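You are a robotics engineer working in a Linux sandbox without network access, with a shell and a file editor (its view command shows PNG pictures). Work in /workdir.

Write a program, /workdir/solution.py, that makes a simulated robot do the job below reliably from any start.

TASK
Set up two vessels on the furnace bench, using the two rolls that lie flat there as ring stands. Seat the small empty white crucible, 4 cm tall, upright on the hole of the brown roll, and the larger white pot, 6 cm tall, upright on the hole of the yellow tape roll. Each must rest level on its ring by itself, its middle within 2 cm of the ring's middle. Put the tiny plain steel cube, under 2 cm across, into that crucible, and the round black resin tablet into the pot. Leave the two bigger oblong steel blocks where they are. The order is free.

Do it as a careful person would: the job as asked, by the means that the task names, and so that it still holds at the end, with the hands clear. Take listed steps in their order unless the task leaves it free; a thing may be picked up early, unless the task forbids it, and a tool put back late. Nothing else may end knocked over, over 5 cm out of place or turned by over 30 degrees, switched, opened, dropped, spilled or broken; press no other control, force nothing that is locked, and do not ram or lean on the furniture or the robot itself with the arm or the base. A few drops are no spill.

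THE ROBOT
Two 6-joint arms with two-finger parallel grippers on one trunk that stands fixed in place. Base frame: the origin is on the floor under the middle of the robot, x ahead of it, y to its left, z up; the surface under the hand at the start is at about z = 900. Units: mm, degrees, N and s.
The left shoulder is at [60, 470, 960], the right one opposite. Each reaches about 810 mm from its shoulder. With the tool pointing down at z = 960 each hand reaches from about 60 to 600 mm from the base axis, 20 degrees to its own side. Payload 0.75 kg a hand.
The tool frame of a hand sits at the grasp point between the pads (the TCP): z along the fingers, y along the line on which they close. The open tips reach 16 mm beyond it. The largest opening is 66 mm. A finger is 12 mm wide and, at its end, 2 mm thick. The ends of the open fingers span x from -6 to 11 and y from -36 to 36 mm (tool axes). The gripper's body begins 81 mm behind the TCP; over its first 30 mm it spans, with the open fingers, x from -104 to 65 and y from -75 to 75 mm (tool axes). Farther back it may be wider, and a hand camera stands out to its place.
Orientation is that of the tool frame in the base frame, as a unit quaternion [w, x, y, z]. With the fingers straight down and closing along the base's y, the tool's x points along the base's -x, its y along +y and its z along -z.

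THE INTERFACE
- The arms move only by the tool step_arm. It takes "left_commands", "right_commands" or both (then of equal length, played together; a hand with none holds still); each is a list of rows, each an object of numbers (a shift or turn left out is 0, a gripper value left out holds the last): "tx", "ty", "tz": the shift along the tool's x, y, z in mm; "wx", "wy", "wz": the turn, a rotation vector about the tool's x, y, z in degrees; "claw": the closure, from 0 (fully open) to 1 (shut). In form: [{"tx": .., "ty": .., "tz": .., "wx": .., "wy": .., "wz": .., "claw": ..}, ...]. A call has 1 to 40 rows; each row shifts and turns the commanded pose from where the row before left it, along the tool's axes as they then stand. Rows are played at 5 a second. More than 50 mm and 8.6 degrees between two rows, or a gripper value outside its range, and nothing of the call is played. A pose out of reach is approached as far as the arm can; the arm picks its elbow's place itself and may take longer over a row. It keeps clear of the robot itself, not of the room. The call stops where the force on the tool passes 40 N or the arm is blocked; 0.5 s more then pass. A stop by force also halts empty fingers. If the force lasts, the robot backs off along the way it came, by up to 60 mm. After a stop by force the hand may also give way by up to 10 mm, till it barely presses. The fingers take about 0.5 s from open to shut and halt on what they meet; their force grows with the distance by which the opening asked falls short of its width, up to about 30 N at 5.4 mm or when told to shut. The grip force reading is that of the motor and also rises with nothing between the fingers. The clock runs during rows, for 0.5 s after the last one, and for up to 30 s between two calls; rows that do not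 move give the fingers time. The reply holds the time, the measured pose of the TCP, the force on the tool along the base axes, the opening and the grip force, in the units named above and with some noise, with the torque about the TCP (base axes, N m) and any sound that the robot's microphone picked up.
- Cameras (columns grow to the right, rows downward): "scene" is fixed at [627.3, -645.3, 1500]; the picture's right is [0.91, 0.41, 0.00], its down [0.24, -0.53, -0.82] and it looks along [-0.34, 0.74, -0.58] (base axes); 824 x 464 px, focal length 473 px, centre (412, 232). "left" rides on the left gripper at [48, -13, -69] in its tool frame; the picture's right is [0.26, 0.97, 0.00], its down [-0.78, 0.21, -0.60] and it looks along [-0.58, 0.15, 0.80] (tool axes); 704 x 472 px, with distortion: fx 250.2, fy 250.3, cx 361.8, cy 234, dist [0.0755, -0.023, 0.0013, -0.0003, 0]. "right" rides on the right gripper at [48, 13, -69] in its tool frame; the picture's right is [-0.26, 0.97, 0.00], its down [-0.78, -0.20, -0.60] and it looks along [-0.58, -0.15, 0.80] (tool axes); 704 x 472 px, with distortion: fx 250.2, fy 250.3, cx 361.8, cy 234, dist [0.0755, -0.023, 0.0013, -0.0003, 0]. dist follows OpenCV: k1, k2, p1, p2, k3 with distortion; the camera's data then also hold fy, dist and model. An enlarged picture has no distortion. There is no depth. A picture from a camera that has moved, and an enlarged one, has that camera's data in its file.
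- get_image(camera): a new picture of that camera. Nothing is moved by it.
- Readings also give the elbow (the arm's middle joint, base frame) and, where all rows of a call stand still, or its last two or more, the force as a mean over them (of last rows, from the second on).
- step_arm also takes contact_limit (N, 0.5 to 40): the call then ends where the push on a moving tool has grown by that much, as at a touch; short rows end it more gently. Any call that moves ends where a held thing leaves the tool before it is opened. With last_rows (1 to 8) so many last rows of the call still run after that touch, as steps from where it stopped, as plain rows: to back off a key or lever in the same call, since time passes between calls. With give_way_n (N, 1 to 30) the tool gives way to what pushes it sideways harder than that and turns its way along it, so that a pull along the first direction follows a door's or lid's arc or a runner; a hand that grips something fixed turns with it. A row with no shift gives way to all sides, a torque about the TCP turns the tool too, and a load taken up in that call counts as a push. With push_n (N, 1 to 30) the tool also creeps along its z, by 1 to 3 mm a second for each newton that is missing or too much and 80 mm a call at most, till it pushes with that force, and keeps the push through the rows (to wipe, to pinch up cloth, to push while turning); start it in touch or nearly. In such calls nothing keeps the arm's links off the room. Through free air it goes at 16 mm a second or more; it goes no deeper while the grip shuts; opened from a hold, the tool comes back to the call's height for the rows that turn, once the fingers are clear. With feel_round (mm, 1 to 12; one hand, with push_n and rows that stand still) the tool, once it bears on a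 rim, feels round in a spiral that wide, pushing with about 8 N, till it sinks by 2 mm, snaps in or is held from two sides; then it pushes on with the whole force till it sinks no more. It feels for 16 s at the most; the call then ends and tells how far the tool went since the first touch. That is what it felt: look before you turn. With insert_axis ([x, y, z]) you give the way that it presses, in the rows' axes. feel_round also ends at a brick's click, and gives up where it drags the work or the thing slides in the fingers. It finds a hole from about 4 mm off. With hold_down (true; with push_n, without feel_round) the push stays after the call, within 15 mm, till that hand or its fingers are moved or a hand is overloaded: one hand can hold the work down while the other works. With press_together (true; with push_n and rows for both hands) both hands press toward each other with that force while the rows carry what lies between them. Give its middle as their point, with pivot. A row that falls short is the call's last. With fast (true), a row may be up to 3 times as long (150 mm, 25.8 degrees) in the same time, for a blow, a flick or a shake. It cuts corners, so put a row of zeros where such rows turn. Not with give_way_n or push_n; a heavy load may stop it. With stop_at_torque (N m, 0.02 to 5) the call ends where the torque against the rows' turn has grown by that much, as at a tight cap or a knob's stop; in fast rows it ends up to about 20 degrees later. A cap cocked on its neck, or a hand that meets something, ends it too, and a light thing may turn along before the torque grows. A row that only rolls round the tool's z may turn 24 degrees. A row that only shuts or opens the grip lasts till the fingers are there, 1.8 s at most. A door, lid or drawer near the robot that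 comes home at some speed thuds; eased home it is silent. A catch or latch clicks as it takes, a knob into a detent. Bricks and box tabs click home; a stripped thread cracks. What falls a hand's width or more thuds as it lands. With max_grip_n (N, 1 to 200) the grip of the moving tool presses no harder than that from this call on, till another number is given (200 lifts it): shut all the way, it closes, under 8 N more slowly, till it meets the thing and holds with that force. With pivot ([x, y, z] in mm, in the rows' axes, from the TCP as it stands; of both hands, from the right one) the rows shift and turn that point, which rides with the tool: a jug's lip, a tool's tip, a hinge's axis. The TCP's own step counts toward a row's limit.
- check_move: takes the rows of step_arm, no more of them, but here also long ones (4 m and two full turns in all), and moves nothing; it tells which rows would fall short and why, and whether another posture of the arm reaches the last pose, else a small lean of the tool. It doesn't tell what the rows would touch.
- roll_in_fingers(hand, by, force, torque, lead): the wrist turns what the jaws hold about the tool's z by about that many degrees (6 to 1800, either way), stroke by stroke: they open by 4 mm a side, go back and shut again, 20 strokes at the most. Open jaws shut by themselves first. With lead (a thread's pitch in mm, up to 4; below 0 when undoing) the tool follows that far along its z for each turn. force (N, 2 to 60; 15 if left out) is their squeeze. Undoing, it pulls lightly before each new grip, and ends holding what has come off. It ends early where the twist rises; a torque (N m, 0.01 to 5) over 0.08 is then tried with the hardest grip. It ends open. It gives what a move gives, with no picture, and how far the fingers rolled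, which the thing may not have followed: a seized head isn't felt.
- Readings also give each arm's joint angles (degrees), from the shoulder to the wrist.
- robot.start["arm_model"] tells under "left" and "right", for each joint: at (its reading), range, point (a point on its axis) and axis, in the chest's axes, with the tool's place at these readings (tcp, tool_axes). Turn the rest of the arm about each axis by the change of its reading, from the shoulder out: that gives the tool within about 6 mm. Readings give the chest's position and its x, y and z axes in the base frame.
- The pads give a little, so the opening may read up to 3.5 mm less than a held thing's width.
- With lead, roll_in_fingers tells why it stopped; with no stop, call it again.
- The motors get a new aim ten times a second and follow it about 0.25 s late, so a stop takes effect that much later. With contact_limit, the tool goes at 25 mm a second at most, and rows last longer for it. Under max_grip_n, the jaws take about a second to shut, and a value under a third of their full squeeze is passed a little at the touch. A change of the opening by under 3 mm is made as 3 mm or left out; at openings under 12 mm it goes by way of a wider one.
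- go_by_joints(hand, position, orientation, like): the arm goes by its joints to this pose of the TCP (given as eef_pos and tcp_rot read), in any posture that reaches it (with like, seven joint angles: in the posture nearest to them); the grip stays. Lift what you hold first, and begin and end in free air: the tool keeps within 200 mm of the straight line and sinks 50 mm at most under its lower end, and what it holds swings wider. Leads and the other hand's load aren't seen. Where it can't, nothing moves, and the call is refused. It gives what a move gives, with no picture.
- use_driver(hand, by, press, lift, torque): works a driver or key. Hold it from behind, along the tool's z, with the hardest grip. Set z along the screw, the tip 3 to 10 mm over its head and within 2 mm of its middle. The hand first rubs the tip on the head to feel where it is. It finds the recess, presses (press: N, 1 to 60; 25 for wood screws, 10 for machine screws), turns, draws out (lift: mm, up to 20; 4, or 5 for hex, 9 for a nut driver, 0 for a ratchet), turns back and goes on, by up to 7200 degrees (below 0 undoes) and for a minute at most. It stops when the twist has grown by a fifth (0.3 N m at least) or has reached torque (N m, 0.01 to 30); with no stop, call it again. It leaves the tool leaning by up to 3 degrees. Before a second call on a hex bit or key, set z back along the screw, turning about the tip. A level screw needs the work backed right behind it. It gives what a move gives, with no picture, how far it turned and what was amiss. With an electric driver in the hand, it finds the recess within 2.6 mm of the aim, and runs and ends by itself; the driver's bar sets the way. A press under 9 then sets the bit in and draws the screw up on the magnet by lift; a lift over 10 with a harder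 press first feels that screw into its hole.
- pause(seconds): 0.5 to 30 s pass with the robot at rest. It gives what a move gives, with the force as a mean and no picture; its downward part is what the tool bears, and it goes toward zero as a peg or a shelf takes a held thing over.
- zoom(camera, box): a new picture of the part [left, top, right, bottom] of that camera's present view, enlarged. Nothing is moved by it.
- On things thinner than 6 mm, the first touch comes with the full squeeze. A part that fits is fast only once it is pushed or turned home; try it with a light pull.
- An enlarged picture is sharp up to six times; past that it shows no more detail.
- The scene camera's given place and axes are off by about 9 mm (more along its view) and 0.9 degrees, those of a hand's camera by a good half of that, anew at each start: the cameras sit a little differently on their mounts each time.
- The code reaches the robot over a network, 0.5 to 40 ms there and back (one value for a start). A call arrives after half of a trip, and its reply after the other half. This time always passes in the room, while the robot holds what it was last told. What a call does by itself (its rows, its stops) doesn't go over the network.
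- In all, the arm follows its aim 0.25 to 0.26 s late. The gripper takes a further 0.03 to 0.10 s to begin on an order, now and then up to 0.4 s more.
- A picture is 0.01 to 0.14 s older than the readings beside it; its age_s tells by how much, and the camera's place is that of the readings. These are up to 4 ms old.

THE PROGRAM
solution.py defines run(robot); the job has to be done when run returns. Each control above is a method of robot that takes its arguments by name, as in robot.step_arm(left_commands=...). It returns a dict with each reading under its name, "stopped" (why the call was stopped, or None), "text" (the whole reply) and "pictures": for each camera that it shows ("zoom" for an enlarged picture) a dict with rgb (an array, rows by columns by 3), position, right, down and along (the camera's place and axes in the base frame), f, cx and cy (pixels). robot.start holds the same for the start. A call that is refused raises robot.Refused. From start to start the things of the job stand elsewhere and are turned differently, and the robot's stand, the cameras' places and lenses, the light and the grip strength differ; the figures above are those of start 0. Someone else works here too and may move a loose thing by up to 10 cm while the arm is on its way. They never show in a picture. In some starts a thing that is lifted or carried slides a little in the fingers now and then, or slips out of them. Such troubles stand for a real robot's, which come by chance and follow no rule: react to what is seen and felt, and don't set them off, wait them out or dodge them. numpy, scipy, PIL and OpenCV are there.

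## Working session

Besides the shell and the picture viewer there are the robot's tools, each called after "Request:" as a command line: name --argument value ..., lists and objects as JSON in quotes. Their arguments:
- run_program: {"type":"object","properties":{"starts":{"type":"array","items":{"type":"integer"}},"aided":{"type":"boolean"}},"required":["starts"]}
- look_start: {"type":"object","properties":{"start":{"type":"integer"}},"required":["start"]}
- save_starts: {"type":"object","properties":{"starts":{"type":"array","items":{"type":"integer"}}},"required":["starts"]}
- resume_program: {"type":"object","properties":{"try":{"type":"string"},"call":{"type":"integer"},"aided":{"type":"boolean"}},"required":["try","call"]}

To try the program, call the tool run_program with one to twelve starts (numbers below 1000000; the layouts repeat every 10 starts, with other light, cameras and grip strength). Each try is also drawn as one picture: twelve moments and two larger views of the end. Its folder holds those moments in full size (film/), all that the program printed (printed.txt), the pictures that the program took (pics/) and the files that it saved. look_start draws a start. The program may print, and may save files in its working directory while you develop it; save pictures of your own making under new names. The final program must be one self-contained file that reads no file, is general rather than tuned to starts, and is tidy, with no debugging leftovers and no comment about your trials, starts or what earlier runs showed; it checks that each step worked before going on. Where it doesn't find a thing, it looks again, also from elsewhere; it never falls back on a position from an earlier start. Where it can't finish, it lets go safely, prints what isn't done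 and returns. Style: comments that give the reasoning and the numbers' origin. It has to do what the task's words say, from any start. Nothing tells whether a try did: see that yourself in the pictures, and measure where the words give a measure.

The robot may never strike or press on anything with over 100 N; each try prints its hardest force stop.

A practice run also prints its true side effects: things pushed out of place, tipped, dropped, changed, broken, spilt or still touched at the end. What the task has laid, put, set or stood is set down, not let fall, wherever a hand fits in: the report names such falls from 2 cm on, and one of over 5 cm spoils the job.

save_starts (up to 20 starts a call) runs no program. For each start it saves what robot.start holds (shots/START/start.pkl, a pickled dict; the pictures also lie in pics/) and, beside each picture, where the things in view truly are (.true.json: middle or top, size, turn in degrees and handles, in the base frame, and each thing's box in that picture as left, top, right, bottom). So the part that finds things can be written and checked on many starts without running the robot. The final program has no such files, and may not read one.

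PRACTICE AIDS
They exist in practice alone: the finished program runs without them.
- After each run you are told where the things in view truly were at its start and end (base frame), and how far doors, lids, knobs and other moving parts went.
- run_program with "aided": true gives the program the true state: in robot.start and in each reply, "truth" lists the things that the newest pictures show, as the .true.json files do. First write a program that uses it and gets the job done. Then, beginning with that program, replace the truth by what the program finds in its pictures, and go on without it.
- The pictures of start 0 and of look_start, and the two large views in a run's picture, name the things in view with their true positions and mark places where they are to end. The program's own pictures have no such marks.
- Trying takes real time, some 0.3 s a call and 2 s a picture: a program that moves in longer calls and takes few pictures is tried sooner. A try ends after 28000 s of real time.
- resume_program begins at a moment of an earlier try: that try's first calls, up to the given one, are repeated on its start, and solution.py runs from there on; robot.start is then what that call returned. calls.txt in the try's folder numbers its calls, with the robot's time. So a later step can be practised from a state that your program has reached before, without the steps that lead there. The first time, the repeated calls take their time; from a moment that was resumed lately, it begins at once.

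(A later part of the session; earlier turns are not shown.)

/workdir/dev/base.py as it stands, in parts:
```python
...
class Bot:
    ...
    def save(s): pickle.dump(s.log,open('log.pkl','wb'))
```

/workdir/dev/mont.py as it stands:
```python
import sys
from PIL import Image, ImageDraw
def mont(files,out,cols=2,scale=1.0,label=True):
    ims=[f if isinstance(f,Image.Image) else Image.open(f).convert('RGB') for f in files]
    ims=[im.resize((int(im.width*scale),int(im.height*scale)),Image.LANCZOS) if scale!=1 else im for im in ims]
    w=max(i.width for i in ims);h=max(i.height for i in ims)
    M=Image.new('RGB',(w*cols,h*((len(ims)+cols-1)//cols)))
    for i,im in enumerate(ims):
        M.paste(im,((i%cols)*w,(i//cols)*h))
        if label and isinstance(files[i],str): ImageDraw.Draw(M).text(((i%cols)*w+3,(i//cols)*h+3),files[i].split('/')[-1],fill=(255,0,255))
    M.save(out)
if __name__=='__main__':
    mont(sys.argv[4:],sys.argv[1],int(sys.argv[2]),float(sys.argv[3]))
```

```bash
cd /workdir; sed -n 351,456p runs/010_start8/trace.txt | cut -c1-190
```

```text
189 ## right hand: the tablet to the pot
190 MOVE left 35 to [220. 469.9 1120.] az 0 t 0 miss [-2.8 3.3 3.3 -0.8 -1.9 -0.1] q [109. 4. 105. -0.] F 12 
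191 CLAW right 60.0 -> 59.6 0.1
192 MOVE right 18 to [381.8 -17.6 972.3] az 60 t 25 miss [-9.1 4.6 -6.2 -1.1 0.3 0.3] q [77. 2. 53. -4.] F 19 
193 LOOK right 250 yellow 0.62/168; pot 0.73/55; tablet 0.76/121; block 0.84/92; second 0.79/170 | new [] | dtool [-0.7 -0.4 1. 0.1 -0.2 -0.3]
193  true cube [627.0, 38.0, 937.0] tilt 6 z [929.0, 945.0]
193  true tablet [399.0, 1.0, 911.0] tilt 0 z [900.0, 922.0] est [392.4 0.9 910.7] lean 0.0
194 MOVE right 4 to [386. -10.3 954.2] az 60 t 25 miss [0.6 1.6 -1.2 0. -0. 0.] q [75. 3. 51. -6.] F 20 
195 MOVE right 1 to [386. -10.3 954.2] az 60 t 25 miss [-0.3 -1.4 0.9 0.1 0. 0.] q [76. 3. 51. -6.] F 23 
196 LOOK right 250 yellow 0.81/159; pot 0.68/82; tablet 0.73/135; block 0.82/98; second 0.83/146 | new [] | dtool [-1. 0.7 -0.1 -0. 0. 0.]
196  true cube [627.0, 38.0, 937.0] tilt 6 z [929.0, 945.0]
196  true tablet [399.0, 1.0, 911.0] tilt 0 z [900.0, 922.0] est [392.4 0.9 910.7] lean 0.0
197 MOVE right 6 to [391.2 -1.2 931.4] az 60 t 25 miss [-0.9 0.4 -1.4 -0.5 0.2 -0.] q [74. 3. 49. -6.] F 19 
198 MOVE right 1 to [391.2 -1.2 931.4] az 60 t 25 miss [0. 1. -0.7 -0.1 -0. 0.] q [75. 3. 49. -6.] F 10 
199 LOOK right 250 yellow 0.87/158; pot 0.62/50; tablet 0.70/166; block 0.81/102; second 0.82/119 | new [] | dtool [-0.3 0. 0. 0. -0. 0.]
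199  true cube [627.0, 38.0, 937.0] tilt 6 z [929.0, 945.0]
199  true tablet [399.0, 1.0, 911.0] tilt 0 z [900.0, 922.0] est [392.4 0.9 910.6] lean 0.0
200 CLAW right 0.0 -> 34.8 16.0
201 MOVE right 6 to [390.1 -1.7 959.9] az 60 t 25 miss [0.9 -0.5 -1.1 0.2 -0.1 0.1] q [73. 3. 52. -6.] F 10 
202 LOOK right 250 yellow 0.87/90; pot 0.56/54; tablet 0.75/144; block 0.70/37; second 0.72/98 | new [] | dtool [-0.5 -0. 0. -0. -0.2 -0.1]
202  true cube [627.0, 38.0, 937.0] tilt 6 z [929.0, 945.0]
202  true tablet [398.0, -2.0, 935.0] tilt 0 z [924.0, 946.0] est [392.5 -0.9 934.4] lean 2.1
202  held [2.1 -0.3 3.5 -0.8 1.9 1.8]
203 MOVE right 8 to [493. -6.6 1014.2] az 45 t 30 miss [-0.1 1.3 -1.1 -0.1 0.5 0.3] q [43. -1. 66. 4.] F 32 
204 LOOK right 250 yellow 0.49/217; brown 0.92/26; pot 0.85/267; crucib 0.58/53; tablet 0.73/143; block 0.94/34 | new [] | dtool [-0.3 0.4 -0.2 0.1 -0.1 -0.4]
204  true cube [627.0, 38.0, 937.0] tilt 6 z [929.0, 945.0]
204  true tablet [500.0, -5.0, 990.0] tilt 4 z [978.0, 1003.0] est [495.8 -2.9 988.9] lean 3.1
204  EDGES pot 0.045 faint 0.019 empty
204  held [2.1 -0.2 3.6 -0.7 2.2 2.1]
205 MOVE right 2 to [492.9 -6.7 1004.2] az 45 t 30 miss [0.8 -0.5 0.5 0.2 0.1 -0.1] q [46. -1. 63. 4.] F 35 
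206 LOOK right 250 yellow 0.62/183; brown 0.89/28; pot 0.87/303; crucib 0.57/58; tablet 0.69/141; block 0.96/45 | new [] | dtool [0.1 0.1 0.1 -0. 0. -0.]
206  true cube [627.0, 38.0, 937.0] tilt 6 z [929.0, 945.0]
206  true tablet [501.0, -7.0, 982.0] tilt 4 z [969.0, 995.0] est [497.1 -4.9 980.4] lean 3.1
206  EDGES pot 0.052 faint 0.019 empty
206  held [2.2 -0.3 3.6 -0.5 2.3 2.1]
207 MOVE right 6 to [492.8 -6.8 977.3] az 45 t 30 miss [1.6 -0.9 0.1 0.1 0. -0.2] q [52. -2. 57. 4.] F 24 
208 MOVE right 1 to [492.8 -6.8 977.3] az 45 t 30 miss [0.5 -0.1 -0.1 0.2 -0.2 0.] q [52. -2. 57. 4.] F 19 
209 LOOK right 250 yellow 1.00/74; brown 0.88/51; pot 0.85/321; crucib 0.51/67; tablet 0.79/76; block 0.67/100 | new [] | dtool [0.1 0. 0.3 -0.2 0. 0.3]
209  true pot [501.0, -6.0, 930.0] tilt 0 z [900.0, 960.0] est [494. -5.6 930.4] lean 0.7
209  true cube [627.0, 38.0, 937.0] tilt 6 z [929.0, 945.0]
209  true tablet [501.0, -6.0, 955.0] tilt 5 z [942.0, 967.0] est [496.7 -4.9 953.2] lean 2.5
209  held [2.4 -0.5 3.6 -0.4 2.8 1.7]
210 MOVE right 3 to [492.8 -6.9 971.3] az 45 t 30 miss [0.1 0.5 0.5 -0. -0.3 0.1] q [54. -2. 56. 4.] F 13 
211 CLAW right 38.3 -> 38.7 0.0
212 CLAW right 18.0 -> 19.4 0.0
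213 MOVE right 9 to [475.6 -22.6 1009.6] az 45 t 30 miss [0.5 -0.6 2. 0.3 -0.2 -0.] q [57. -2. 59. 5.] F 24 
214 LOOK right 250 yellow 0.99/164; brown 0.66/47; pot 0.93/300; crucib 0.57/37; block 0.73/109 | new [] | dtool [-0.2 -0.3 0.3 0. 0.1 -0.1]
214  true cube [627.0, 38.0, 937.0] tilt 6 z [929.0, 945.0]
215 LOOK scene 1652 brown 0.91/243; pot 0.92/196; crucib 0.90/162; second 0.77/142 | new [] | dtool 
215  true cube [627.0, 38.0, 937.0] tilt 6 z [929.0, 945.0]
216 MOVE right 1 to [457.8 -40.6 1007.] az 45 t 30 miss [-0.3 0.4 0.2 -0. 0.2 0.1] q [68. -2. 54. 5.] F 26 
217 LOOK right 250 yellow 1.00/69; brown 0.84/37; pot 0.91/206; crucib 0.53/43; block 0.79/138 | new [] | dtool [-0.1 0. 0.3 -0. -0. 0.1]
217  true cube [627.0, 38.0, 937.0] tilt 6 z [929.0, 945.0]
218 MOVE right 17 to [220. -470.1 1120.] az 0 t 0 miss [-0.9 -4.6 2.8 0.7 -1.4 -0.2] q [111. 0. 104. 1.] F 8 
219 MOVE left 17 to [424.5 34.1 1038.6] az -30 t 30 miss [-9.5 -3.8 -9. 0.7 0.6 0.] q [65. 19. 64. -30.] F 20 
220 LOOK left 250 yellow 0.96/187; brown 0.92/38; pot 0.55/146; block 0.90/110; second 0.68/115 | new [] | dtool [0.4 -0.1 0.9 -0.3 0.1 0.1]
220  true cube [627.0, 38.0, 937.0] tilt 6 z [929.0, 945.0]
221 MOVE left 17 to [220. 469.9 1120.] az -0 t 0 miss [-0.7 2.3 6.7 -0.3 -1.5 -0.] q [108. 5. 106. -1.] F 8 
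222 MOVE right 17 to [493.8 -119. 1013.1] az 90 t 45 miss [-10. 6.2 -12.3 -1.1 2. 0.7] q [74. 44. 63. -76.] F 20 
223 LOOK right 250 yellow 0.67/15; brown 0.87/92; pot 0.62/123; block 0.60/40; second 0.91/78 | new [] | dtool [-0.6 -0.8 0.8 -0.1 0.2 -0.]
223  true cube [627.0, 38.0, 937.0] tilt 6 z [929.0, 945.0]
224 MOVE right 36 to [522.9 -132.4 996.6] az -120 t 15 miss [1.9 2.8 -2.1 0. -0.2 -0.2] q [48. 6. 79. 156.] F 18 
225 LOOK right 250 pot 0.89/222; block 0.90/10; second 0.75/56 | new [] | dtool [-0.8 -0. -1.2 0.2 0.1 -0.]
225  true cube [627.0, 38.0, 937.0] tilt 6 z [929.0, 945.0]
226 MOVE right 21 to [220. -470.1 1120.] az -0 t 0 miss [-2.4 -1.7 4.4 0.4 -1.9 -0.3] q [111. -0. 104. 2.] F 10 
227 MOVE left 14 to [437.8 166.6 1013.1] az -30 t 45 miss [-8.9 -6.7 -9.9 0.8 1. -0.7] q [108. 26. 27. -29.] F 13 
228 LOOK left 250 yellow 0.82/363; brown 0.96/52; pot 0.51/182; crucib 0.40/30; block 0.85/129; second 0.72/120 | new [] | dtool [0.1 -0.9 0.6 -0.3 0. -0.1]
228  true cube [627.0, 38.0, 937.0] tilt 6 z [929.0, 945.0]
229 MOVE left 14 to [220. 469.9 1120.] az 0 t 0 miss [-0.1 3.4 3.6 -0.7 -1.4 -0.2] q [109. 5. 105. -0.] F 8 
230 MOVE right 13 to [396.5 -139.3 1054.5] az 45 t 15 miss [-4.1 7. -8.7 -0.9 0.6 0.3] q [77. -1. 74. 2.] F 19 
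231 LOOK right 250 brown 0.95/65; pot 0.66/53; crucib 0.44/59; second 0.70/83 | new [] | dtool [-0.8 0. -0.2 -0. -0.2 -0.]
231  true cube [627.0, 38.0, 937.0] tilt 6 z [929.0, 945.0]
232 MOVE right 13 to [220. -470.1 1120.] az -0 t 0 miss [0.6 -0.4 0.8 0.3 -1. -0.3] q [111. -0. 103. 3.] F 6 
233 MOVE left 30 to [384.4 110. 1054.5] az 180 t 15 miss [-7.6 -7.9 -6.5 0.9 0.1 -0.2] q [65. 18. 86. 125.] F 21 
234 LOOK left 250 yellow 0.87/210; pot 0.91/194; block 0.76/100; second 0.74/102; stud 0.79/19 | new [] | dtool [0.6 -0.6 1.1 -0.4 0.2 0.]
234  true cube [627.0, 38.0, 937.0] tilt 6 z [929.0, 945.0]
235 MOVE left 31 to [220. 469.9 1120.] az 0 t 0 miss [-3. 1.5 3.8 -0. -1.5 -0.3] q [109. 5. 105. -1.] F 9 
236 MOVE right 16 to [535.8 -371.4 1054.5] az -90 t 15 miss [-2.7 3.8 -9.4 -0.2 1.7 0.5] q [59. 14. 94. 99.] F 24 
237 LOOK right 250 | new [] | dtool [-1.8 0. -2.1 -0.1 0. -0.]
237  true cube [627.0, 38.0, 937.0] tilt 6 z [929.0, 945.0]
238 MOVE right 24 to [444.1 -311.7 996.6] az 45 t 15 miss [3.4 -0.5 2.8 -0.3 -0. -0.2] q [73. -6. 98. -18.] F 19 
239 LOOK right 250 | new [] | dtool [0.6 -0.9 -0.2 -0.4 0.1 0.1]
239  true cube [627.0, 38.0, 937.0] tilt 6 z [929.0, 945.0]
240 MOVE right 11 to [220. -470.1 1120.] az -0 t 0 miss [-3.1 -4.4 1.7 1.1 -2. -0.4] q [112. 1. 103. 0.] F 12 
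241 MOVE left 9 to [437.8 386.6 1013.1] az -30 t 45 miss [1.2 -5.1 -6.5 -0.6 1.4 -0.5] q [126. -32. 32. 51.] F 7 
242 LOOK left 250 pot 0.42/125?; yellow 0.93/286; brown 0.82/22; stud 0.54/147; second 0.95/99 | new [] | dtool [-0.8 -0.2 -0.5 0.6 -0.4 -0.2]
242  true cube [627.0, 38.0, 937.0] tilt 6 z [929.0, 945.0]
243 MOVE left 16 to [415.1 290. 1054.5] az -105 t 15 miss [-0.2 -1. -1.1 0. -0.4 0.7] q [77. 20. 96. 70.] F 17 
244 LOOK left 250 yellow 0.96/94; block 0.80/49; second 0.65/55; stud 0.71/84 | new [] | dtool [0.3 1.6 -0.8 -0.3 0.3 -0.1]
244  true cube [627.0, 38.0, 937.0] tilt 6 z [929.0, 945.0]
245 MOVE left 18 to [220. 469.9 1120.] az -0 t 0 miss [-3.3 4. 1.8 -0. -1.9 0.3] q [110. 5. 105. -1.] F 10 
246 MOVE right 12 to [535.8 -520. 1000.] az 0 t 0 miss [ 1.7 10.7 -10.8 -0.1 1.8 0.1] q [67. -1. 87. -3.] F 23 
247 LOOK right 250 | new [] | dtool [-2.1 0. -2.4 0. 0.3 -0.]
247  true cube [627.0, 38.0, 937.0] tilt 6 z [929.0, 945.0]
248 MOVE right 5 to [425.8 -520. 1060.] az 0 t 0 miss [1.6 -2.3 1.1 -0.2 -0.8 -0.2] q [88. -0. 88. -6.] F 17 
249 LOOK right 250 | new [] | dtool [2. -0.1 -0.9 0.1 0.3 0.2]
249  true cube [627.0, 38.0, 937.0] tilt 6 z [929.0, 945.0]
250 MOVE right 8 to [220. -470.1 1120.] az -0 t 0 miss [-2.9 -3.4 3. -0.3 -1.4 -0.1] q [111. -1. 104. 2.] F 13 
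251 MOVE left 9 to [426.5 549.3 1013.1] az -15 t 45 miss [2.5 -6.6 -5.6 -1.4 1.8 -1.2] q [125. -39. 42. 66.] F 5 
252 LOOK left 250 second 0.60/144 | new [] | dtool [-1.3 0.4 -2.6 0.3 0.1 -0.1]
252  true cube [627.0, 38.0, 937.0] tilt 6 z [929.0, 945.0]
253 MOVE left 22 to [415.1 560. 1054.5] az 105 t 15 miss [3.4 -1.3 -3.8 -0.8 0. -0.2] q [89. -10. 90. -84.] F 16 
254 LOOK left 250 second 0.63/46 | new [] | dtool [-3. 3.2 -0.8 0.1 0.2 -0.]
254  true cube [627.0, 38.0, 937.0] tilt 6 z [929.0, 945.0]
254 ## left hand: the pot to the yellow roll
255 CLAW left 66.0 -> 66.0 0.0
```

```bash
cd /workdir; sed -n 60,75p runs/010_start8/calls.txt | cut -c1-200; cat > solution.py <<'EOF'
import numpy as np
from scipy.spatial.transform import Rotation
def run(robot):
    def show(tag,r):
        t=robot.get_image(camera='right')
        d={x['name']:x for x in t['truth']}
        c=d['crucible']; b=d.get('emery cloth roll')
        print(tag,r['right_eef_pos'],r['right_wrist_force'],r['stopped'],'|',c['centre'],c['tilt'],c['foot_top_z'],b and b['centre'])
    r=robot.start
    R=Rotation.from_quat(np.roll(r['right_tcp_rot'],-1)).as_matrix()
    def row(v): 
        t=R.T@np.array(v,float); return dict(tx=t[0],ty=t[1],tz=t[2])
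    for k in range(6):
        r=robot.step_arm(right_commands=[row([0,0,-3]),{}]); show(k,r)
    r=robot.step_arm(right_commands=[{'claw':0.1},{}]); show('open',r)
EOF
```

```text
60 92.6 s step_arm
61 93.5 s step_arm
62 94.4 s step_arm
63 95.3 s step_arm
64 95.4 s get_image
65 96.7 s step_arm
66 97.6 s step_arm
67 98.5 s step_arm
68 98.5 s get_image
69 100.4 s step_arm
70 100.4 s get_image
71 101.8 s step_arm
72 104.3 s step_arm
73 104.3 s get_image
74 106.1 s step_arm
75 109.2 s step_arm
```

Request:
resume_program --try "010_start8" --call 70 --aided true

```text
start 8: the program ran to its end; ended at 108 s after 14 calls; force stops 0; side effects: none; picture: runs/011_start8/film.png
truly, at the start (base frame, mm): crucible middle [503.0, -239.0, 920.0], turned -175.0 degrees; emery cloth roll middle [630.0, 40.0, 920.0], turned -8.0 degrees; dosing pot middle [497.0, 323.0, 930.0], turned -165.0 degrees; tape roll middle [456.0, 168.0, 925.0], turned 31.0 degrees; steel section middle [379.0, -139.0, 907.0], turned -143.0 degrees; resin tablet middle [399.0, 1.0, 911.0], turned 81.0 degrees; curing oven door middle [539.0, 333.0, 1207.0], turned to 0.0 degrees (shut 0.0, open 110.0); glued stud pair middle [420.0, 350.0, 938.0], turned 90.0 degrees; steel test block middle [440.0, -86.0, 908.0], turned -100.0 degrees; steel test block middle [440.0, 64.0, 908.0], turned -80.0 degrees; glued stud pair middle [430.0, 450.0, 938.0], turned 90.0 degrees; curing oven heat dial middle [535.0, 401.0, 962.0], turned to -0.0 degrees (shut 0.0, open 180.0)
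truly, at the end (base frame, mm): crucible middle [631.0, 42.0, 945.0], turned 106.0 degrees; emery cloth roll middle [631.0, 42.0, 920.0], turned -9.0 degrees; dosing pot middle [497.0, 323.0, 930.0], turned -165.0 degrees; tape roll middle [456.0, 168.0, 925.0], turned 31.0 degrees; steel section middle [632.0, 42.0, 937.0], turned 152.0 degrees; resin tablet middle [399.0, 1.0, 911.0], turned 81.0 degrees; steel test block middle [440.0, 64.0, 908.0], turned -80.0 degrees; steel test block middle [440.0, -86.0, 908.0], turned -100.0 degrees; glued stud pair middle [430.0, 450.0, 938.0], turned 90.0 degrees; glued stud pair middle [420.0, 350.0, 938.0], turned 90.0 degrees; quench pot middle [735.0, -270.0, 968.0], turned 90.0 degrees; quench furnace drop gate middle [738.0, -270.0, 1083.0], slid to 0.0 (shut 0.0, open 122.0); curing oven power switch middle [535.0, 519.0, 962.0], turned to -0.0 degrees (shut 0.0, open 90.0); curing oven door middle [539.0, 333.0, 1207.0], turned to 0.0 degrees (shut 0.0, open 110.0); curing oven heat dial middle [535.0, 401.0, 962.0], turned to -0.0 degrees (shut 0.0, open 180.0); quench furnace lid middle [781.0, -270.0, 1166.0], turned to -0.0 degrees (shut 0.0, open 100.0)
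truly, parts that move: curing oven door turns from 0 (shut) to 110 (open) degrees: 0 at the start, 0 to 0 on the way, 0 at the end; curing oven heat dial turns from 0 (shut) to 180 (open) degrees: -0 at the start, -0 to -0 on the way, -0 at the end; curing oven power switch turns from 0 (shut) to 90 (open) degrees: -0 at the start, -0 to -0 on the way, -0 at the end; quench furnace drop gate slides from 0 (shut) to 122 (open) mm: 0 at the start, 0 to 0 on the way, 0 at the end; quench furnace lid turns from 0 (shut) to 100 (open) degrees: -0 at the start, -0 to -0 on the way, -0 at the end
0 [620.6, 43.8, 970.1] [2.5, 3.2, 4.4] None | [630.0, 41.0, 946.0] 1 [925.0, 967.0] [630.0, 40.0, 920.0]
1 [621.3, 44.6, 968.0] [9.0, 11.8, 5.7] None | [630.0, 42.0, 945.0] 1 [925.0, 966.0] [630.0, 41.0, 920.0]
2 [621.2, 44.5, 967.7] [17.3, 21.0, 6.5] None | [630.0, 42.0, 945.0] 1 [924.0, 966.0] [630.0, 41.0, 920.0]
3 [621.2, 44.5, 967.6] [7.3, 10.3, 7.3] None | [630.0, 42.0, 945.0] 1 [924.0, 966.0] [630.0, 41.0, 920.0]
4 [621.2, 44.4, 967.5] [1.1, 3.2, 6.7] None | [630.0, 42.0, 945.0] 1 [924.0, 966.0] [630.0, 41.0, 920.0]
5 [621.6, 44.6, 967.1] [8.1, 11.8, 7.9] None | [631.0, 42.0, 945.0] 1 [924.0, 966.0] [631.0, 42.0, 920.0]
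open [621.9, 44.3, 967.5] [5.5, 6.2, 1.4] None | [631.0, 42.0, 945.0] 2 [924.0, 966.0] [631.0, 42.0, 920.0]
```

```bash
cd /workdir; cat > solution.py <<'EOF'
import numpy as np
from scipy.spatial.transform import Rotation
def run(robot):
    def show(tag,r):
        t=robot.get_image(camera='right')
        d={x['name']:x for x in t['truth']}
        c=d['crucible']; b=d.get('emery cloth roll')
        print(tag,r['right_eef_pos'],r['right_wrist_force'],r['right_joint angles'],r['stopped'],'|',c['centre'],c['tilt'],c['foot_top_z'],b and b['centre'])
    r=robot.start
    print(r['right_eef_pos'],r['right_joint angles'])
    R=Rotation.from_quat(np.roll(r['right_tcp_rot'],-1)).as_matrix()
    def row(v): 
        t=R.T@np.array(v,float); return dict(tx=t[0],ty=t[1],tz=t[2])
    r=robot.step_arm(right_commands=[row([0,0,-3])]*5+[{}]); show('down',r); print(r['text'][:300])
    r=robot.pause(seconds=1); show('pause',r)
    r=robot.step_arm(right_commands=[{'claw':0.1},{}]); show('open',r); print(r['text'][:300])
    r=robot.pause(seconds=1); show('pause',r)
    for k in range(3):
        r=robot.step_arm(right_commands=[row([0,0,5])]*2+[{}]); show('up',r)
EOF
```

```text
(no output)
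```

Request:
resume_program --try "010_start8" --call 70 --aided true

```text
start 8: the program ran to its end; ended at 111 s after 14 calls; force stops 0; side effects: none; picture: runs/012_start8/film.png
truly, at the start (base frame, mm): crucible middle [503.0, -239.0, 920.0], turned -175.0 degrees; emery cloth roll middle [630.0, 40.0, 920.0], turned -8.0 degrees; dosing pot middle [497.0, 323.0, 930.0], turned -165.0 degrees; tape roll middle [456.0, 168.0, 925.0], turned 31.0 degrees; steel section middle [379.0, -139.0, 907.0], turned -143.0 degrees; resin tablet middle [399.0, 1.0, 911.0], turned 81.0 degrees; curing oven door middle [539.0, 333.0, 1207.0], turned to 0.0 degrees (shut 0.0, open 110.0); glued stud pair middle [420.0, 350.0, 938.0], turned 90.0 degrees; steel test block middle [440.0, -86.0, 908.0], turned -100.0 degrees; steel test block middle [440.0, 64.0, 908.0], turned -80.0 degrees; glued stud pair middle [430.0, 450.0, 938.0], turned 90.0 degrees; curing oven heat dial middle [535.0, 401.0, 962.0], turned to -0.0 degrees (shut 0.0, open 180.0)
truly, at the end (base frame, mm): crucible middle [631.0, 42.0, 944.0], turned 106.0 degrees; emery cloth roll middle [631.0, 41.0, 920.0], turned -8.0 degrees; dosing pot middle [497.0, 323.0, 930.0], turned -165.0 degrees; tape roll middle [456.0, 168.0, 925.0], turned 31.0 degrees; resin tablet middle [399.0, 1.0, 911.0], turned 81.0 degrees; steel test block middle [440.0, -86.0, 908.0], turned -100.0 degrees; glued stud pair middle [430.0, 450.0, 938.0], turned 90.0 degrees; glued stud pair middle [420.0, 350.0, 938.0], turned 90.0 degrees; quench pot middle [735.0, -270.0, 968.0], turned 90.0 degrees; quench furnace drop gate middle [738.0, -270.0, 1083.0], slid to 0.0 (shut 0.0,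 open 122.0); curing oven power switch middle [535.0, 519.0, 962.0], turned to -0.0 degrees (shut 0.0, open 90.0); curing oven door middle [539.0, 333.0, 1207.0], turned to 0.0 degrees (shut 0.0, open 110.0); curing oven heat dial middle [535.0, 401.0, 962.0], turned to -0.0 degrees (shut 0.0, open 180.0); quench furnace lid middle [781.0, -270.0, 1166.0], turned to -0.0 degrees (shut 0.0, open 100.0)
truly, parts that move: curing oven door turns from 0 (shut) to 110 (open) degrees: 0 at the start, 0 to 0 on the way, 0 at the end; curing oven heat dial turns from 0 (shut) to 180 (open) degrees: -0 at the start, -0 to -0 on the way, -0 at the end; quench furnace drop gate slides from 0 (shut) to 122 (open) mm: 0 at the start, 0 to 0 on the way, 0 at the end; curing oven power switch turns from 0 (shut) to 90 (open) degrees: -0 at the start, -0 to -0 on the way, -0 at the end; quench furnace lid turns from 0 (shut) to 100 (open) degrees: -0 at the start, -0 to -0 on the way, -0 at the end
[619.8, 43.2, 970.9] [46.3, 59.4, 0.0, 30.2, -28.1, 32.5, 32.7]
down [621.7, 44.3, 965.0] [9.5, 12.8, 6.4] [46.3, 59.6, 0.0, 31.5, -30.3, 30.1, 34.8] None | [631.0, 42.0, 945.0] 2 [924.0, 966.0] [631.0, 41.0, 920.0]
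time_s: 102.7
left_eef_pos: [216.5, 482.6, 1123.3]
left_tcp_rot: [0.003, -0.007, 0.999, 0.043]
left_wrist_force: [0.6, 0.0, 0.9]
left_wrist_torque: [-0.06, 0.01, 0.0]
left_opening: 66.0
left_gripper_force: 0.1
left_joint angles: [1.7, -36.8, 0.0, 110.0, -5.1, 106.5, 1.0]
left_elbow: [-71.9, 473.9, 1
pause [621.6, 44.3, 965.0] [8.5, 10.9, 5.3] [46.3, 59.6, 0.0, 31.6, -30.3, 30.1, 34.8] None | [631.0, 42.0, 945.0] 2 [924.0, 966.0] [631.0, 41.0, 920.0]
open [621.9, 44.0, 965.3] [2.3, 2.7, 0.9] [46.3, 59.5, 0.0, 31.6, -30.9, 30.0, 35.4] None | [631.0, 42.0, 945.0] 2 [924.0, 966.0] [631.0, 41.0, 920.0]
time_s: 106.2
left_eef_pos: [216.5, 482.6, 1123.3]
left_tcp_rot: [0.003, -0.007, 0.999, 0.043]
left_wrist_force: [-0.1, 0.2, -0.2]
left_mean force: [0.8, 0.12, 0.09]
left_wrist_torque: [-0.02, -0.01, 0.02]
left_opening: 66.0
left_gripper_force: 0.0
left_joint angles: [1.7, -36.8, 0.0, 110.0, -5.1, 1
pause [621.8, 44.1, 965.3] [2.0, 1.7, 0.9] [46.3, 59.5, 0.0, 31.6, -30.9, 30.0, 35.4] None | [631.0, 42.0, 945.0] 2 [924.0, 966.0] [631.0, 41.0, 920.0]
up [620.0, 43.5, 960.4] [-9.0, -11.3, -1.1] [46.3, 59.5, 0.0, 31.9, -29.6, 30.8, 34.7] None | [631.0, 42.0, 944.0] 3 [922.0, 966.0] [631.0, 41.0, 920.0]
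up [619.8, 42.7, 970.7] [-18.5, -23.2, -2.4] [46.3, 59.4, 0.0, 30.1, -28.0, 32.7, 32.6] None | [631.0, 42.0, 944.0] 3 [922.0, 966.0] [631.0, 41.0, 920.0]
up [620.2, 43.0, 985.8] [-20.3, -24.5, -1.7] [46.3, 59.7, 0.0, 26.7, -26.2, 35.3, 30.4] None | [631.0, 42.0, 944.0] 3 [922.0, 966.0] [631.0, 41.0, 920.0]
```

```bash
cd /workdir; grep -n "new \['[a-z]" runs/010_start8/trace.txt | cut -c1-220; sed -n 642,652p runs/010_start8/trace.txt | cut -c1-200; sed -n 1099,1106p runs/010_start8/trace.txt | cut -c1-200;  sed -n 1157,1192p runs/010_start8/trace.txt | grep -v "true cube" | cut -c1-200
```

```text
1:0 LOOK scene 470 | new ['yellow roll', 'brown roll', 'crucible', 'tablet', 'block', 'second block', 'cube'] | dtool 
4:2 LOOK scene 1600 yellow 0.99/285; brown 0.97/140; block 0.54/28 | new ['pot', 'stud', 'second stud'] | dtool 
68:40 LOOK right 250 crucib 0.43/203; second 0.96/51 | new ['crucible'] | dtool [0.4 -0.3 1.3 -0.1 -0.1 0.2]
74:43 LOOK right 250 yellow 0.44/57?; brown 0.69/45; pot 0.76/17; crucib 0.43/197; tablet 0.54/24; block 0.31/13; second 0.68/19; stud 0.33/9 | new ['crucible'] | dtool [-0.4 -2.3 0.3 -0.3 -0.3 -0.4]
269:149 LOOK left 250 yellow 0.95/150; tablet 0.81/27; block 0.63/54; second 0.37/27; stud 0.58/62; second 0.79/47 | new ['pot'] | dtool [0.5 1. 0. 0.3 0.2 0.]
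578:331 LOOK left 250 second 0.71/41 | new ['tablet'] | dtool [-1.8 1.5 -0.8 0. 0.1 -0.1]
1015:578 LOOK left 250 second 0.66/32 | new ['tablet'] | dtool [-1.3 1.3 -1. 0.1 0.1 -0.]
1097:622 LOOK left 250 second 0.66/29 | new ['tablet'] | dtool [-1.2 1.2 -1.1 0.1 0.1 -0.]
361 ## left hand: the tablet to the pot
362 CLAW left 60.0 -> 59.6 0.1
363 MOVE left 34 to [550.2 642.3 959.7] az 110 t 40 miss [-1.5 0.3 -2.2 -0.6 -0.4 -0.2] q [57. -34. 92. -76.] F 33 
364 LOOK left 250 tablet 0.06/115?; second 0.44/57 | new [] | dtool [-0.8 -3.8 1.3 -0.2 -0.6 -0.3]
364  true cube [627.0, 38.0, 937.0] tilt 6 z [929.0, 945.0]
365 LOOK scene 2225 stud 0.77/26; second 0.91/98 | new [] | dtool 
365  true cube [627.0, 38.0, 937.0] tilt 6 z [929.0, 945.0]
365 ## the tablet is not where it was
366 LOOK left 250 second 0.46/63 | new [] | dtool [0.3 0.4 0.3 0.1 -0.2 -0.6]
366  true cube [627.0, 38.0, 937.0] tilt 6 z [929.0, 945.0]
367 LOOK scene 2515 stud 0.75/122; second 0.80/122 | new [] | dtool 
622 ## left hand: the tablet to the pot
623 CLAW left 60.0 -> 60.3 0.1
624 MOVE left 8 to [571.1 650. 959.7] az 109 t 40 miss [-28.6 -6.3 9.5 -1.3 1.6 -0.5] q [54. -34. 97. -79.] F 3 stopped in row 9 (left hand): the arm was blocked (hand on something outside); the comma
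624 ## the left arm stopped: stopped in row 9 (left hand): the arm was blocked (hand on something outside); the commanded pose is now the measured one
625 LOOK left 250 tablet 0.09/113?; stud 0.73/15; second 0.69/90 | new [] | dtool [0.4 0.7 0.2 0.1 -0.2 0.]
625  true cube [626.0, 34.0, 936.0] tilt 9 z [928.0, 945.0]
626 LOOK scene 2536 stud 0.77/118; second 0.71/124 | new [] | dtool 
626  true cube [626.0, 34.0, 936.0] tilt 9 z [928.0, 945.0]
661 ## left hand: the pot to the yellow roll
662 MOVE right 8 to [220. -470.1 1120.] az -0 t 0 miss [-6.2 -2.3 4.2 0.5 -1.8 0.3] q [111. 0. 104. 0.] F 12 
663 CLAW left 66.0 -> 66.0 0.1
664 MOVE left 19 to [471.4 18.5 975.2] az -43 t 40 miss [-10.3 -6.3 -16.3 1.4 0.7 -0.1] q [74. 13. 38. -12.] F 18 
665 LOOK left 250 brown 0.89/61; pot 0.67/292; block 0.98/53; second 0.66/164 | new [] | dtool [-0.6 -0.5 -0.2 0. 0.5 -0.]
665  true pot [504.0, -6.0, 930.0] tilt 0 z [900.0, 960.0] est [496.4 -5.2 930.6] lean 0.2
666 MOVE left 5 to [480.8 9.6 960.] az -43 t 40 miss [-0.2 -0.2 0. -0.1 -0.1 0.2] q [71. 11. 37. -11.] F 12 
667 LOOK left 250 brown 0.96/96; pot 0.70/353; second 0.62/202 | new [] | dtool [-0.2 -0.4 -0.1 0. 0. 0.1]
667  true pot [504.0, -6.0, 930.0] tilt 0 z [900.0, 960.0] est [496.4 -5.1 930.6] lean 0.2
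668 MOVE left 6 to [492.4 -1.4 940.8] az -43 t 40 miss [0.4 1.4 -2.2 0. 0. 0.4] q [67. 11. 36. -10.] F 20 
669 MOVE left 1 to [492.4 -1.4 940.8] az -43 t 40 miss [0.5 -0.2 -0.9 -0. -0.2 -0.1] q [67. 11. 36. -10.] F 19 
670 LOOK left 250 brown 0.94/72; pot 0.52/433; second 0.76/194 | new [] | dtool [-0.3 -0.5 -0.5 0.1 0.1 0.1]
670  true pot [504.0, -6.0, 930.0] tilt 0 z [900.0, 960.0] est [496.3 -5.1 930.6] lean 0.2
671 CLAW left 0.0 -> 55.0 12.7
672 MOVE left 6 to [488.9 -0.3 965.1] az -43 t 40 miss [-1.2 -2.3 -7.4 0.4 0.4 -0.5] q [65. 9. 40. -8.] F 9 
673 LOOK left 250 brown 0.93/121; pot 0.65/396; second 0.72/191 | new [] | dtool [0.2 0.2 -0.2 -0. 0. -0.]
673  true pot [498.0, -6.0, 948.0] tilt 1 z [917.0, 978.0] est [489.8 -4.9 948.8] lean 0.4
673  held [0.7 0.1 -0.6 -0.5 -0.8 0.6]
673 ## this hand cannot bring the pot to the yellow roll
674 LOOK left 250 brown 0.94/124; pot 0.67/398; second 0.57/188 | new [] | dtool [0.1 0.1 0.2 -0. 0. -0.1]
674  true pot [498.0, -6.0, 949.0] tilt 1 z [918.0, 979.0] est [489.9 -4.9 949.5] lean 0.4
674  held [0.7 0.1 -0.6 -0.6 -0.8 0.5]
674 ## this hand cannot bring the pot to the yellow roll
675 LOOK left 250 brown 0.92/125; pot 0.66/398; second 0.67/183 | new [] | dtool [0. 0.1 0.1 -0. 0. -0.]
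675  true pot [498.0, -7.0, 949.0] tilt 1 z [919.0, 979.0] est [490.1 -5.2 950.1] lean 0.4
675  held [0.7 0.1 -0.6 -0.7 -0.8 0.4]
675 ## this hand cannot bring the pot to the yellow roll
676 LOOK left 250 brown 0.92/128; pot 0.67/398; second 0.69/183 | new [] | dtool [0. 0.1 0. -0. 0. -0.]
676  true pot [498.0, -7.0, 949.0] tilt 0 z [919.0, 980.0] est [490.2 -5.3 950.6] lean 0.5
```

```bash
cd /workdir/runs/010_start8; python3 /workdir/dev/mont.py /tmp/m.png 3 0.8 o331_left.jpg o364_left.jpg o625_left.jpg o214_right.jpg o217_right.jpg o220_left.jpg
```

```text
(no output)
```

View /tmp/m.png

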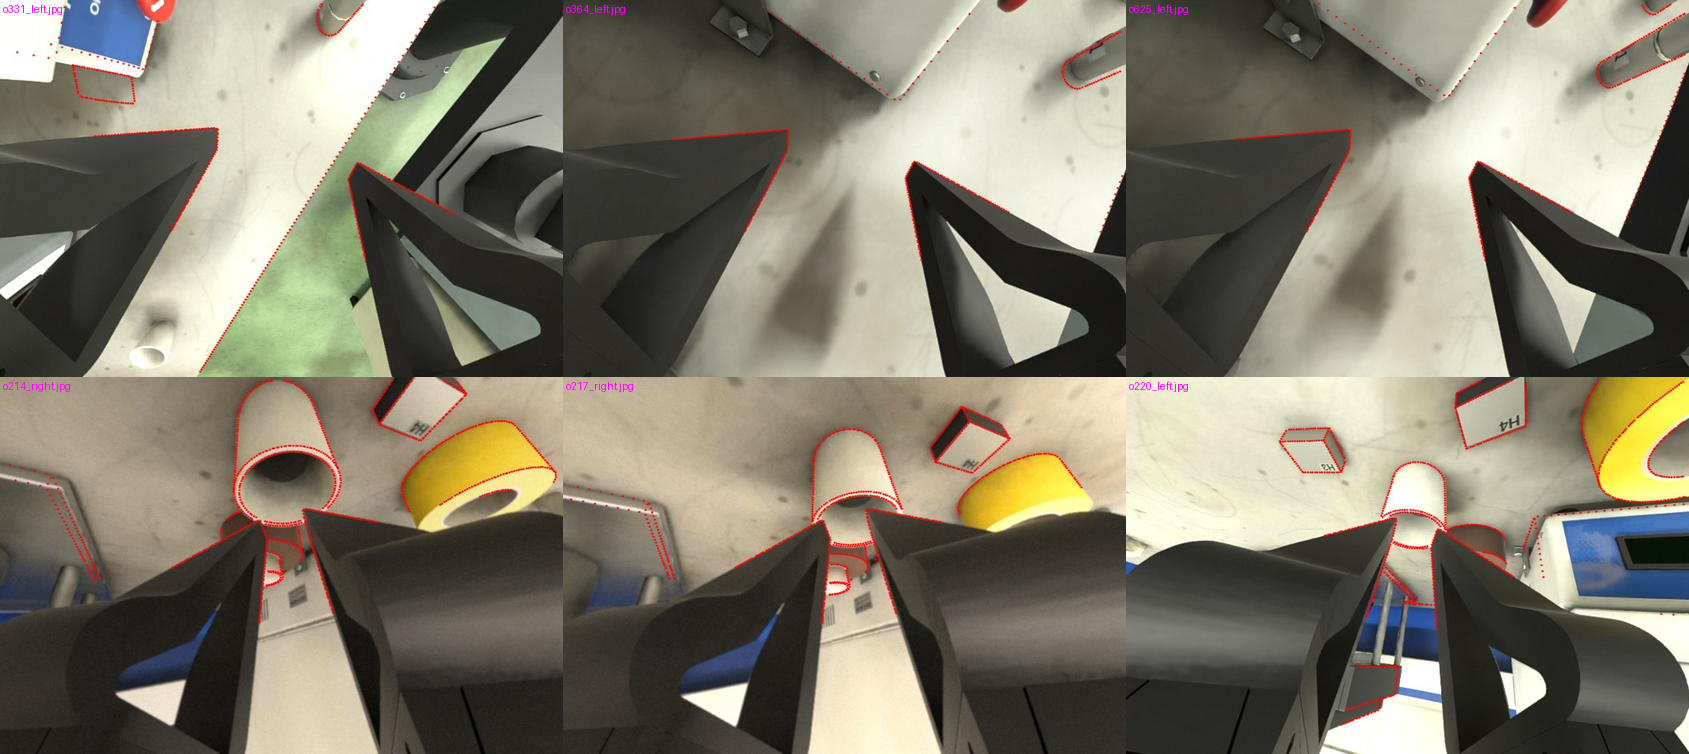

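```bash
cd /workdir/runs/010_start8; sed -n 575,580p trace.txt | cut -c1-200; python3 -c "
from PIL import Image
a=Image.open('o331_left.jpg'); print(a.size); a.crop((0,0,352,236)).resize((1056,708)).save('/tmp/m.png')"
```

```text
329 LOOK left 250 second 0.63/146 | new [] | dtool [-2.8 1.9 -0.5 0.3 0.1 -0.1]
329  true cube [627.0, 38.0, 937.0] tilt 6 z [929.0, 945.0]
330 MOVE left 22 to [414.7 560. 1054.5] az 105 t 15 miss [2.8 1.2 -2.9 -0.2 -0.1 0.2] q [89. -10. 90. -85.] F 16 
331 LOOK left 250 second 0.71/41 | new ['tablet'] | dtool [-1.8 1.5 -0.8 0. 0.1 -0.1]
331  true cube [627.0, 38.0, 937.0] tilt 6 z [929.0, 945.0]
331 ## left hand: the pot to a free spot
(704, 472)
```

View /tmp/m.png

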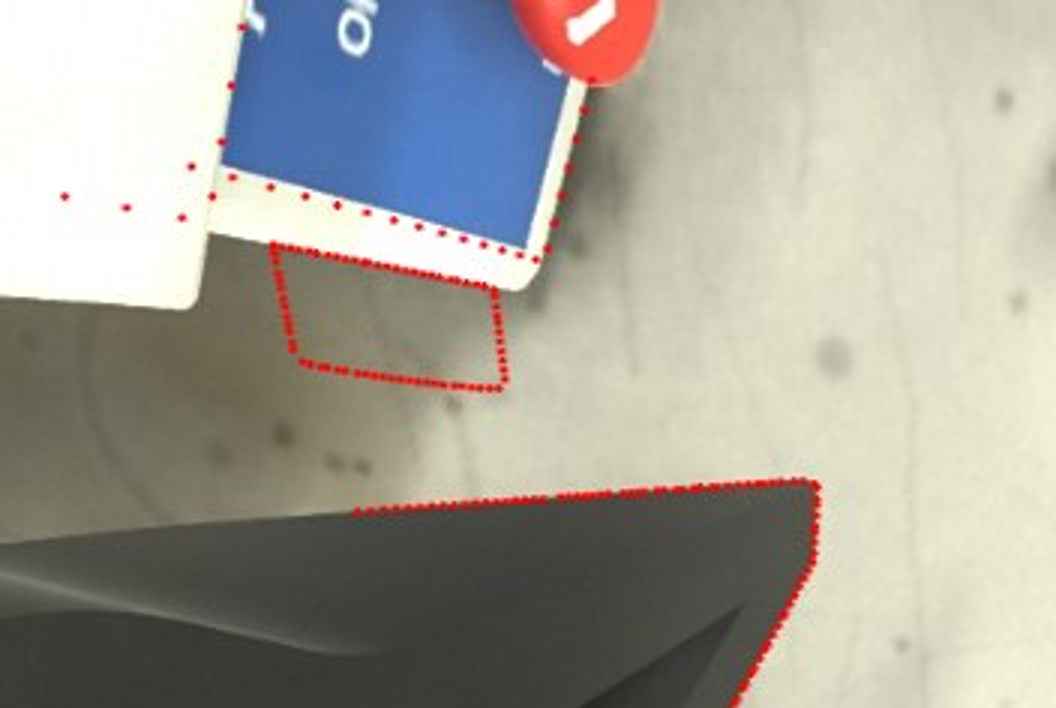

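```bash
cd /workdir/runs/010_start8; python3 /workdir/dev/mont.py /tmp/m.png 2 0.9 o626_scene.jpg o365_scene.jpg o625_left.jpg o000_scene.jpg; sed -n 1095,1099p trace.txt | cut -c1-200
```

```text
620  true cube [626.0, 34.0, 936.0] tilt 9 z [928.0, 945.0]
621 MOVE left 18 to [413.5 560. 1054.5] az 105 t 15 miss [-1.3 2.7 -6.7 0.2 0.9 -0.1] q [90. -9. 90. -85.] F 15 
622 LOOK left 250 second 0.66/29 | new ['tablet'] | dtool [-1.2 1.2 -1.1 0.1 0.1 -0.]
622  true cube [626.0, 34.0, 936.0] tilt 9 z [928.0, 945.0]
622 ## left hand: the tablet to the pot
```

View /tmp/m.png

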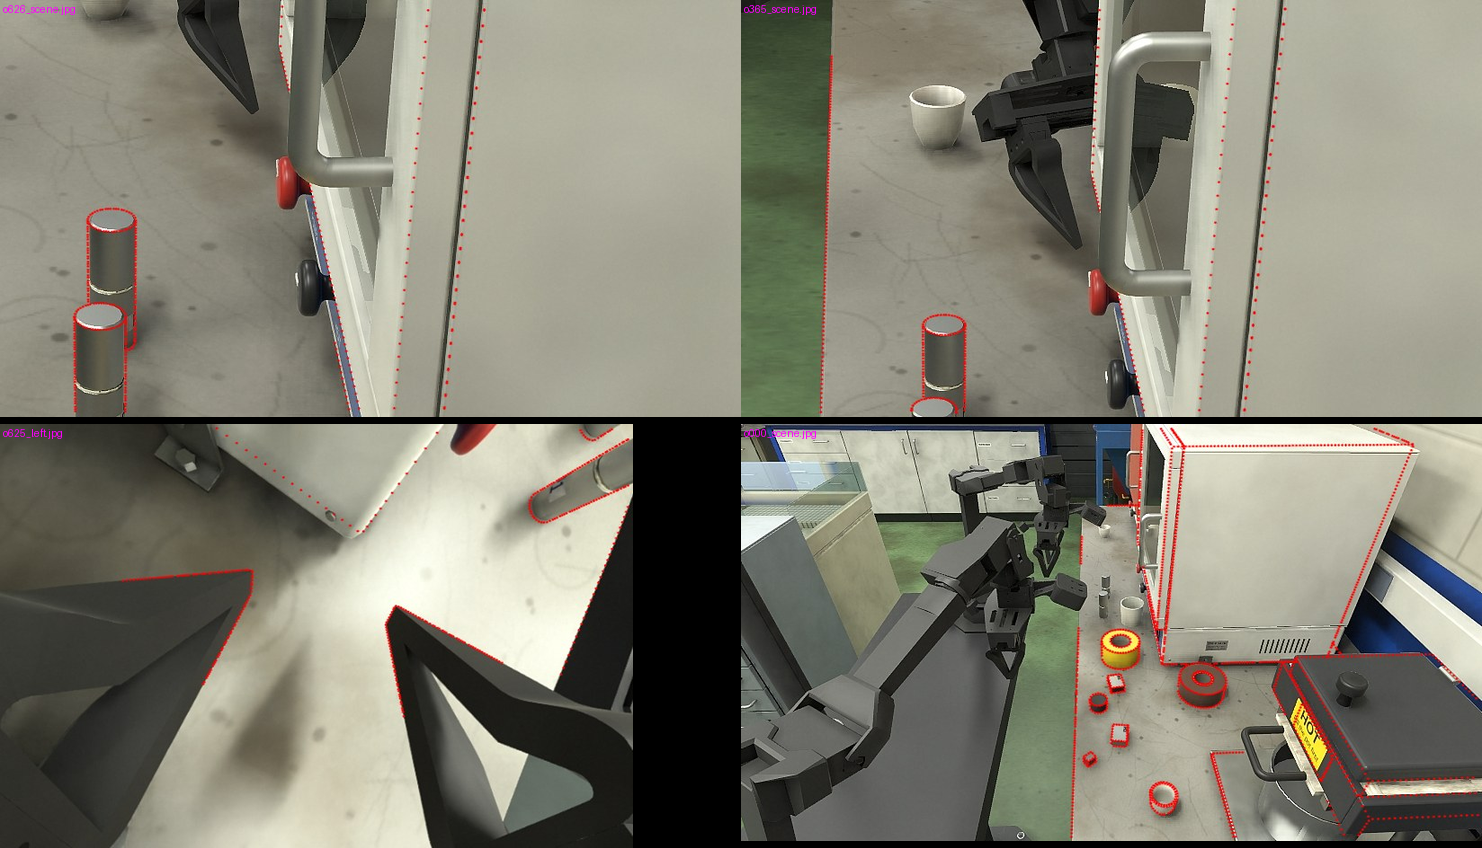

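```bash
cd /workdir/dev; ls; cat util.py; cat s3.py; cat ed.py
```

```text
__pycache__
base.py
build.sh
calib.py
ed.py
furn.py
hook.py
m1.py
m2.py
mont.py
p1.py
p2.py
prog.py
s1.py
s2.py
s3.py
s4.py
s5.py
shape_over.py
t1.py
t2.py
t3.py
t4.py
t5.py
t6.py
t7.py
t8.py
util.py
vis0.py
import sys; sys.path.insert(0,'/workdir/dev')
import numpy as np, pickle, json, cv2, time
from PIL import Image
from mont import mont
np.set_printoptions(precision=2,suppress=True,linewidth=200)
NAMES={'crucible':['crucible'],'emery cloth roll':['brown roll'],'dosing pot':['pot'],'tape roll':['yellow roll'],'steel section':['cube'],'resin tablet':['tablet'],'steel test block':['block','second block'],'glued stud pair':['stud','second stud']}
ROOM={0:(0,0),1:(0,0),5:(0,0),2:(100,-50),6:(100,-50),8:(100,-50),3:(50,-50),4:(50,-50),9:(50,-50),7:(50,150)}
def truths(s):
    out={}
    for c in('scene','left','right'):
        d=json.load(open(f'/workdir/shots/{s}/pics/000_{c}.true.json'))
        if isinstance(d,dict): d=d.get('things',d)
        for t in d: out[(t['name'],tuple(np.round(t.get('centre',[0,0,0]))))]=t
    return list(out.values())
def true_of(name,p,tr):
    c=[t for t in tr if name in NAMES.get(t['name'],[])]
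    return min(c,key=lambda t:np.hypot(*(np.array(t['centre'][:2])-p[:2]))) if c else None
def overlay(P,w,view,rgb,z=2,hull=False):
    im=cv2.resize(rgb,None,fx=z,fy=z,interpolation=cv2.INTER_CUBIC).copy()
    bodies=[b for b in (w.furniture,*w.things.values()) if b.base is not None and not b.inside]+w.fingers(view)
    os_=w.outlines(view,bodies,w.state)
    dot=lambda a,c:cv2.circle(im,(int(round(((a[0]+.5)*z-.5)*16)),int(round(((a[1]+.5)*z-.5)*16))),int(8+3*z),c,-1,cv2.LINE_AA,4)
    for o,T in zip(os_,w.relatives(view,os_,w.state)):
        for a in o.project(view,T)[0]: dot(a,(255,0,255) if o.body.doubted else (255,0,0))
    if hull:
        C=np.linalg.inv(w.camera(view)); L=[]
        for arm in w.arms.values():
            f,r=w.arm_solids(arm); L+=f+(r if arm.name!=view.camera else [])
        if w.furniture.base is not None: L+=[(b,w.pose(w.furniture)) for b in w.fittings]
        for s,T in L:
            i,_=s.edges_from(np.linalg.inv(C@T)[:3,3]); X=P.apply(C@T,np.concatenate([s.points[i]+k*s.steps[i] for k in(-.4,-.2,0,.2,.4)]))
            for a in view.pixels(X[view.shows(X)]): dot(a,(0,255,255))
    return Image.fromarray(im)
from util import *
R=pickle.load(open('/workdir/v/rowsa.pkl','rb'))+pickle.load(open('/workdir/v/rowsb.pkl','rb'))
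for n in('yellow','brown','pot','crucible','tablet','block','stud','cube'):
    A=np.array([r[3:] for r in R if n in r[2]]); S=np.array([f'{r[0]}{r[1][0]}' for r in R if n in r[2]]); t=A[:,0]<25
    best={}
    for a,k in zip(A[t],S[t]):
        if k not in best or a[1]>best[k][1]: best[k]=a
    B=np.array(list(best.values())); G=B[B[:,1]>.55]
    print(n,'true',np.sort(B[:,1]).round(2).tolist()); c=G[:,5:8]
    print('    mean %.2f..%.2f r-g %.2f..%.2f g-b %.2f..%.2f'%(c.mean(1).min(),c.mean(1).max(),(c[:,0]-c[:,1]).min(),(c[:,0]-c[:,1]).max(),(c[:,1]-c[:,2]).min(),(c[:,1]-c[:,2]).max()))
    i=np.argsort(-A[~t][:,1]*(A[~t][:,2]>.45))[:6]; print('    false',[(str(S[~t][k]),round(float(A[~t][k,1]),2),int(A[~t][k,3]),round(float(A[~t][k,5:8].mean()),2)) for k in i])
def sub(f,a,b):
    f='/workdir/src/'+{1:'1_geometry',2:'2_models',3:'3_sight',4:'4_motion',5:'5_job'}[f]+'.py'
    s=open(f).read(); assert s.count(a)==1,(f,s.count(a),a); open(f,'w').write(s.replace(a,b))
def span(f,a,z,b):
    f='/workdir/src/'+{1:'1_geometry',2:'2_models',3:'3_sight',4:'4_motion',5:'5_job'}[f]+'.py'
    s=open(f).read(); assert s.count(a)==1,(f,s.count(a),a); i=s.index(a); j=s.index(z,i) if z else len(s); open(f,'w').write(s[:i]+b+s[j:])
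```

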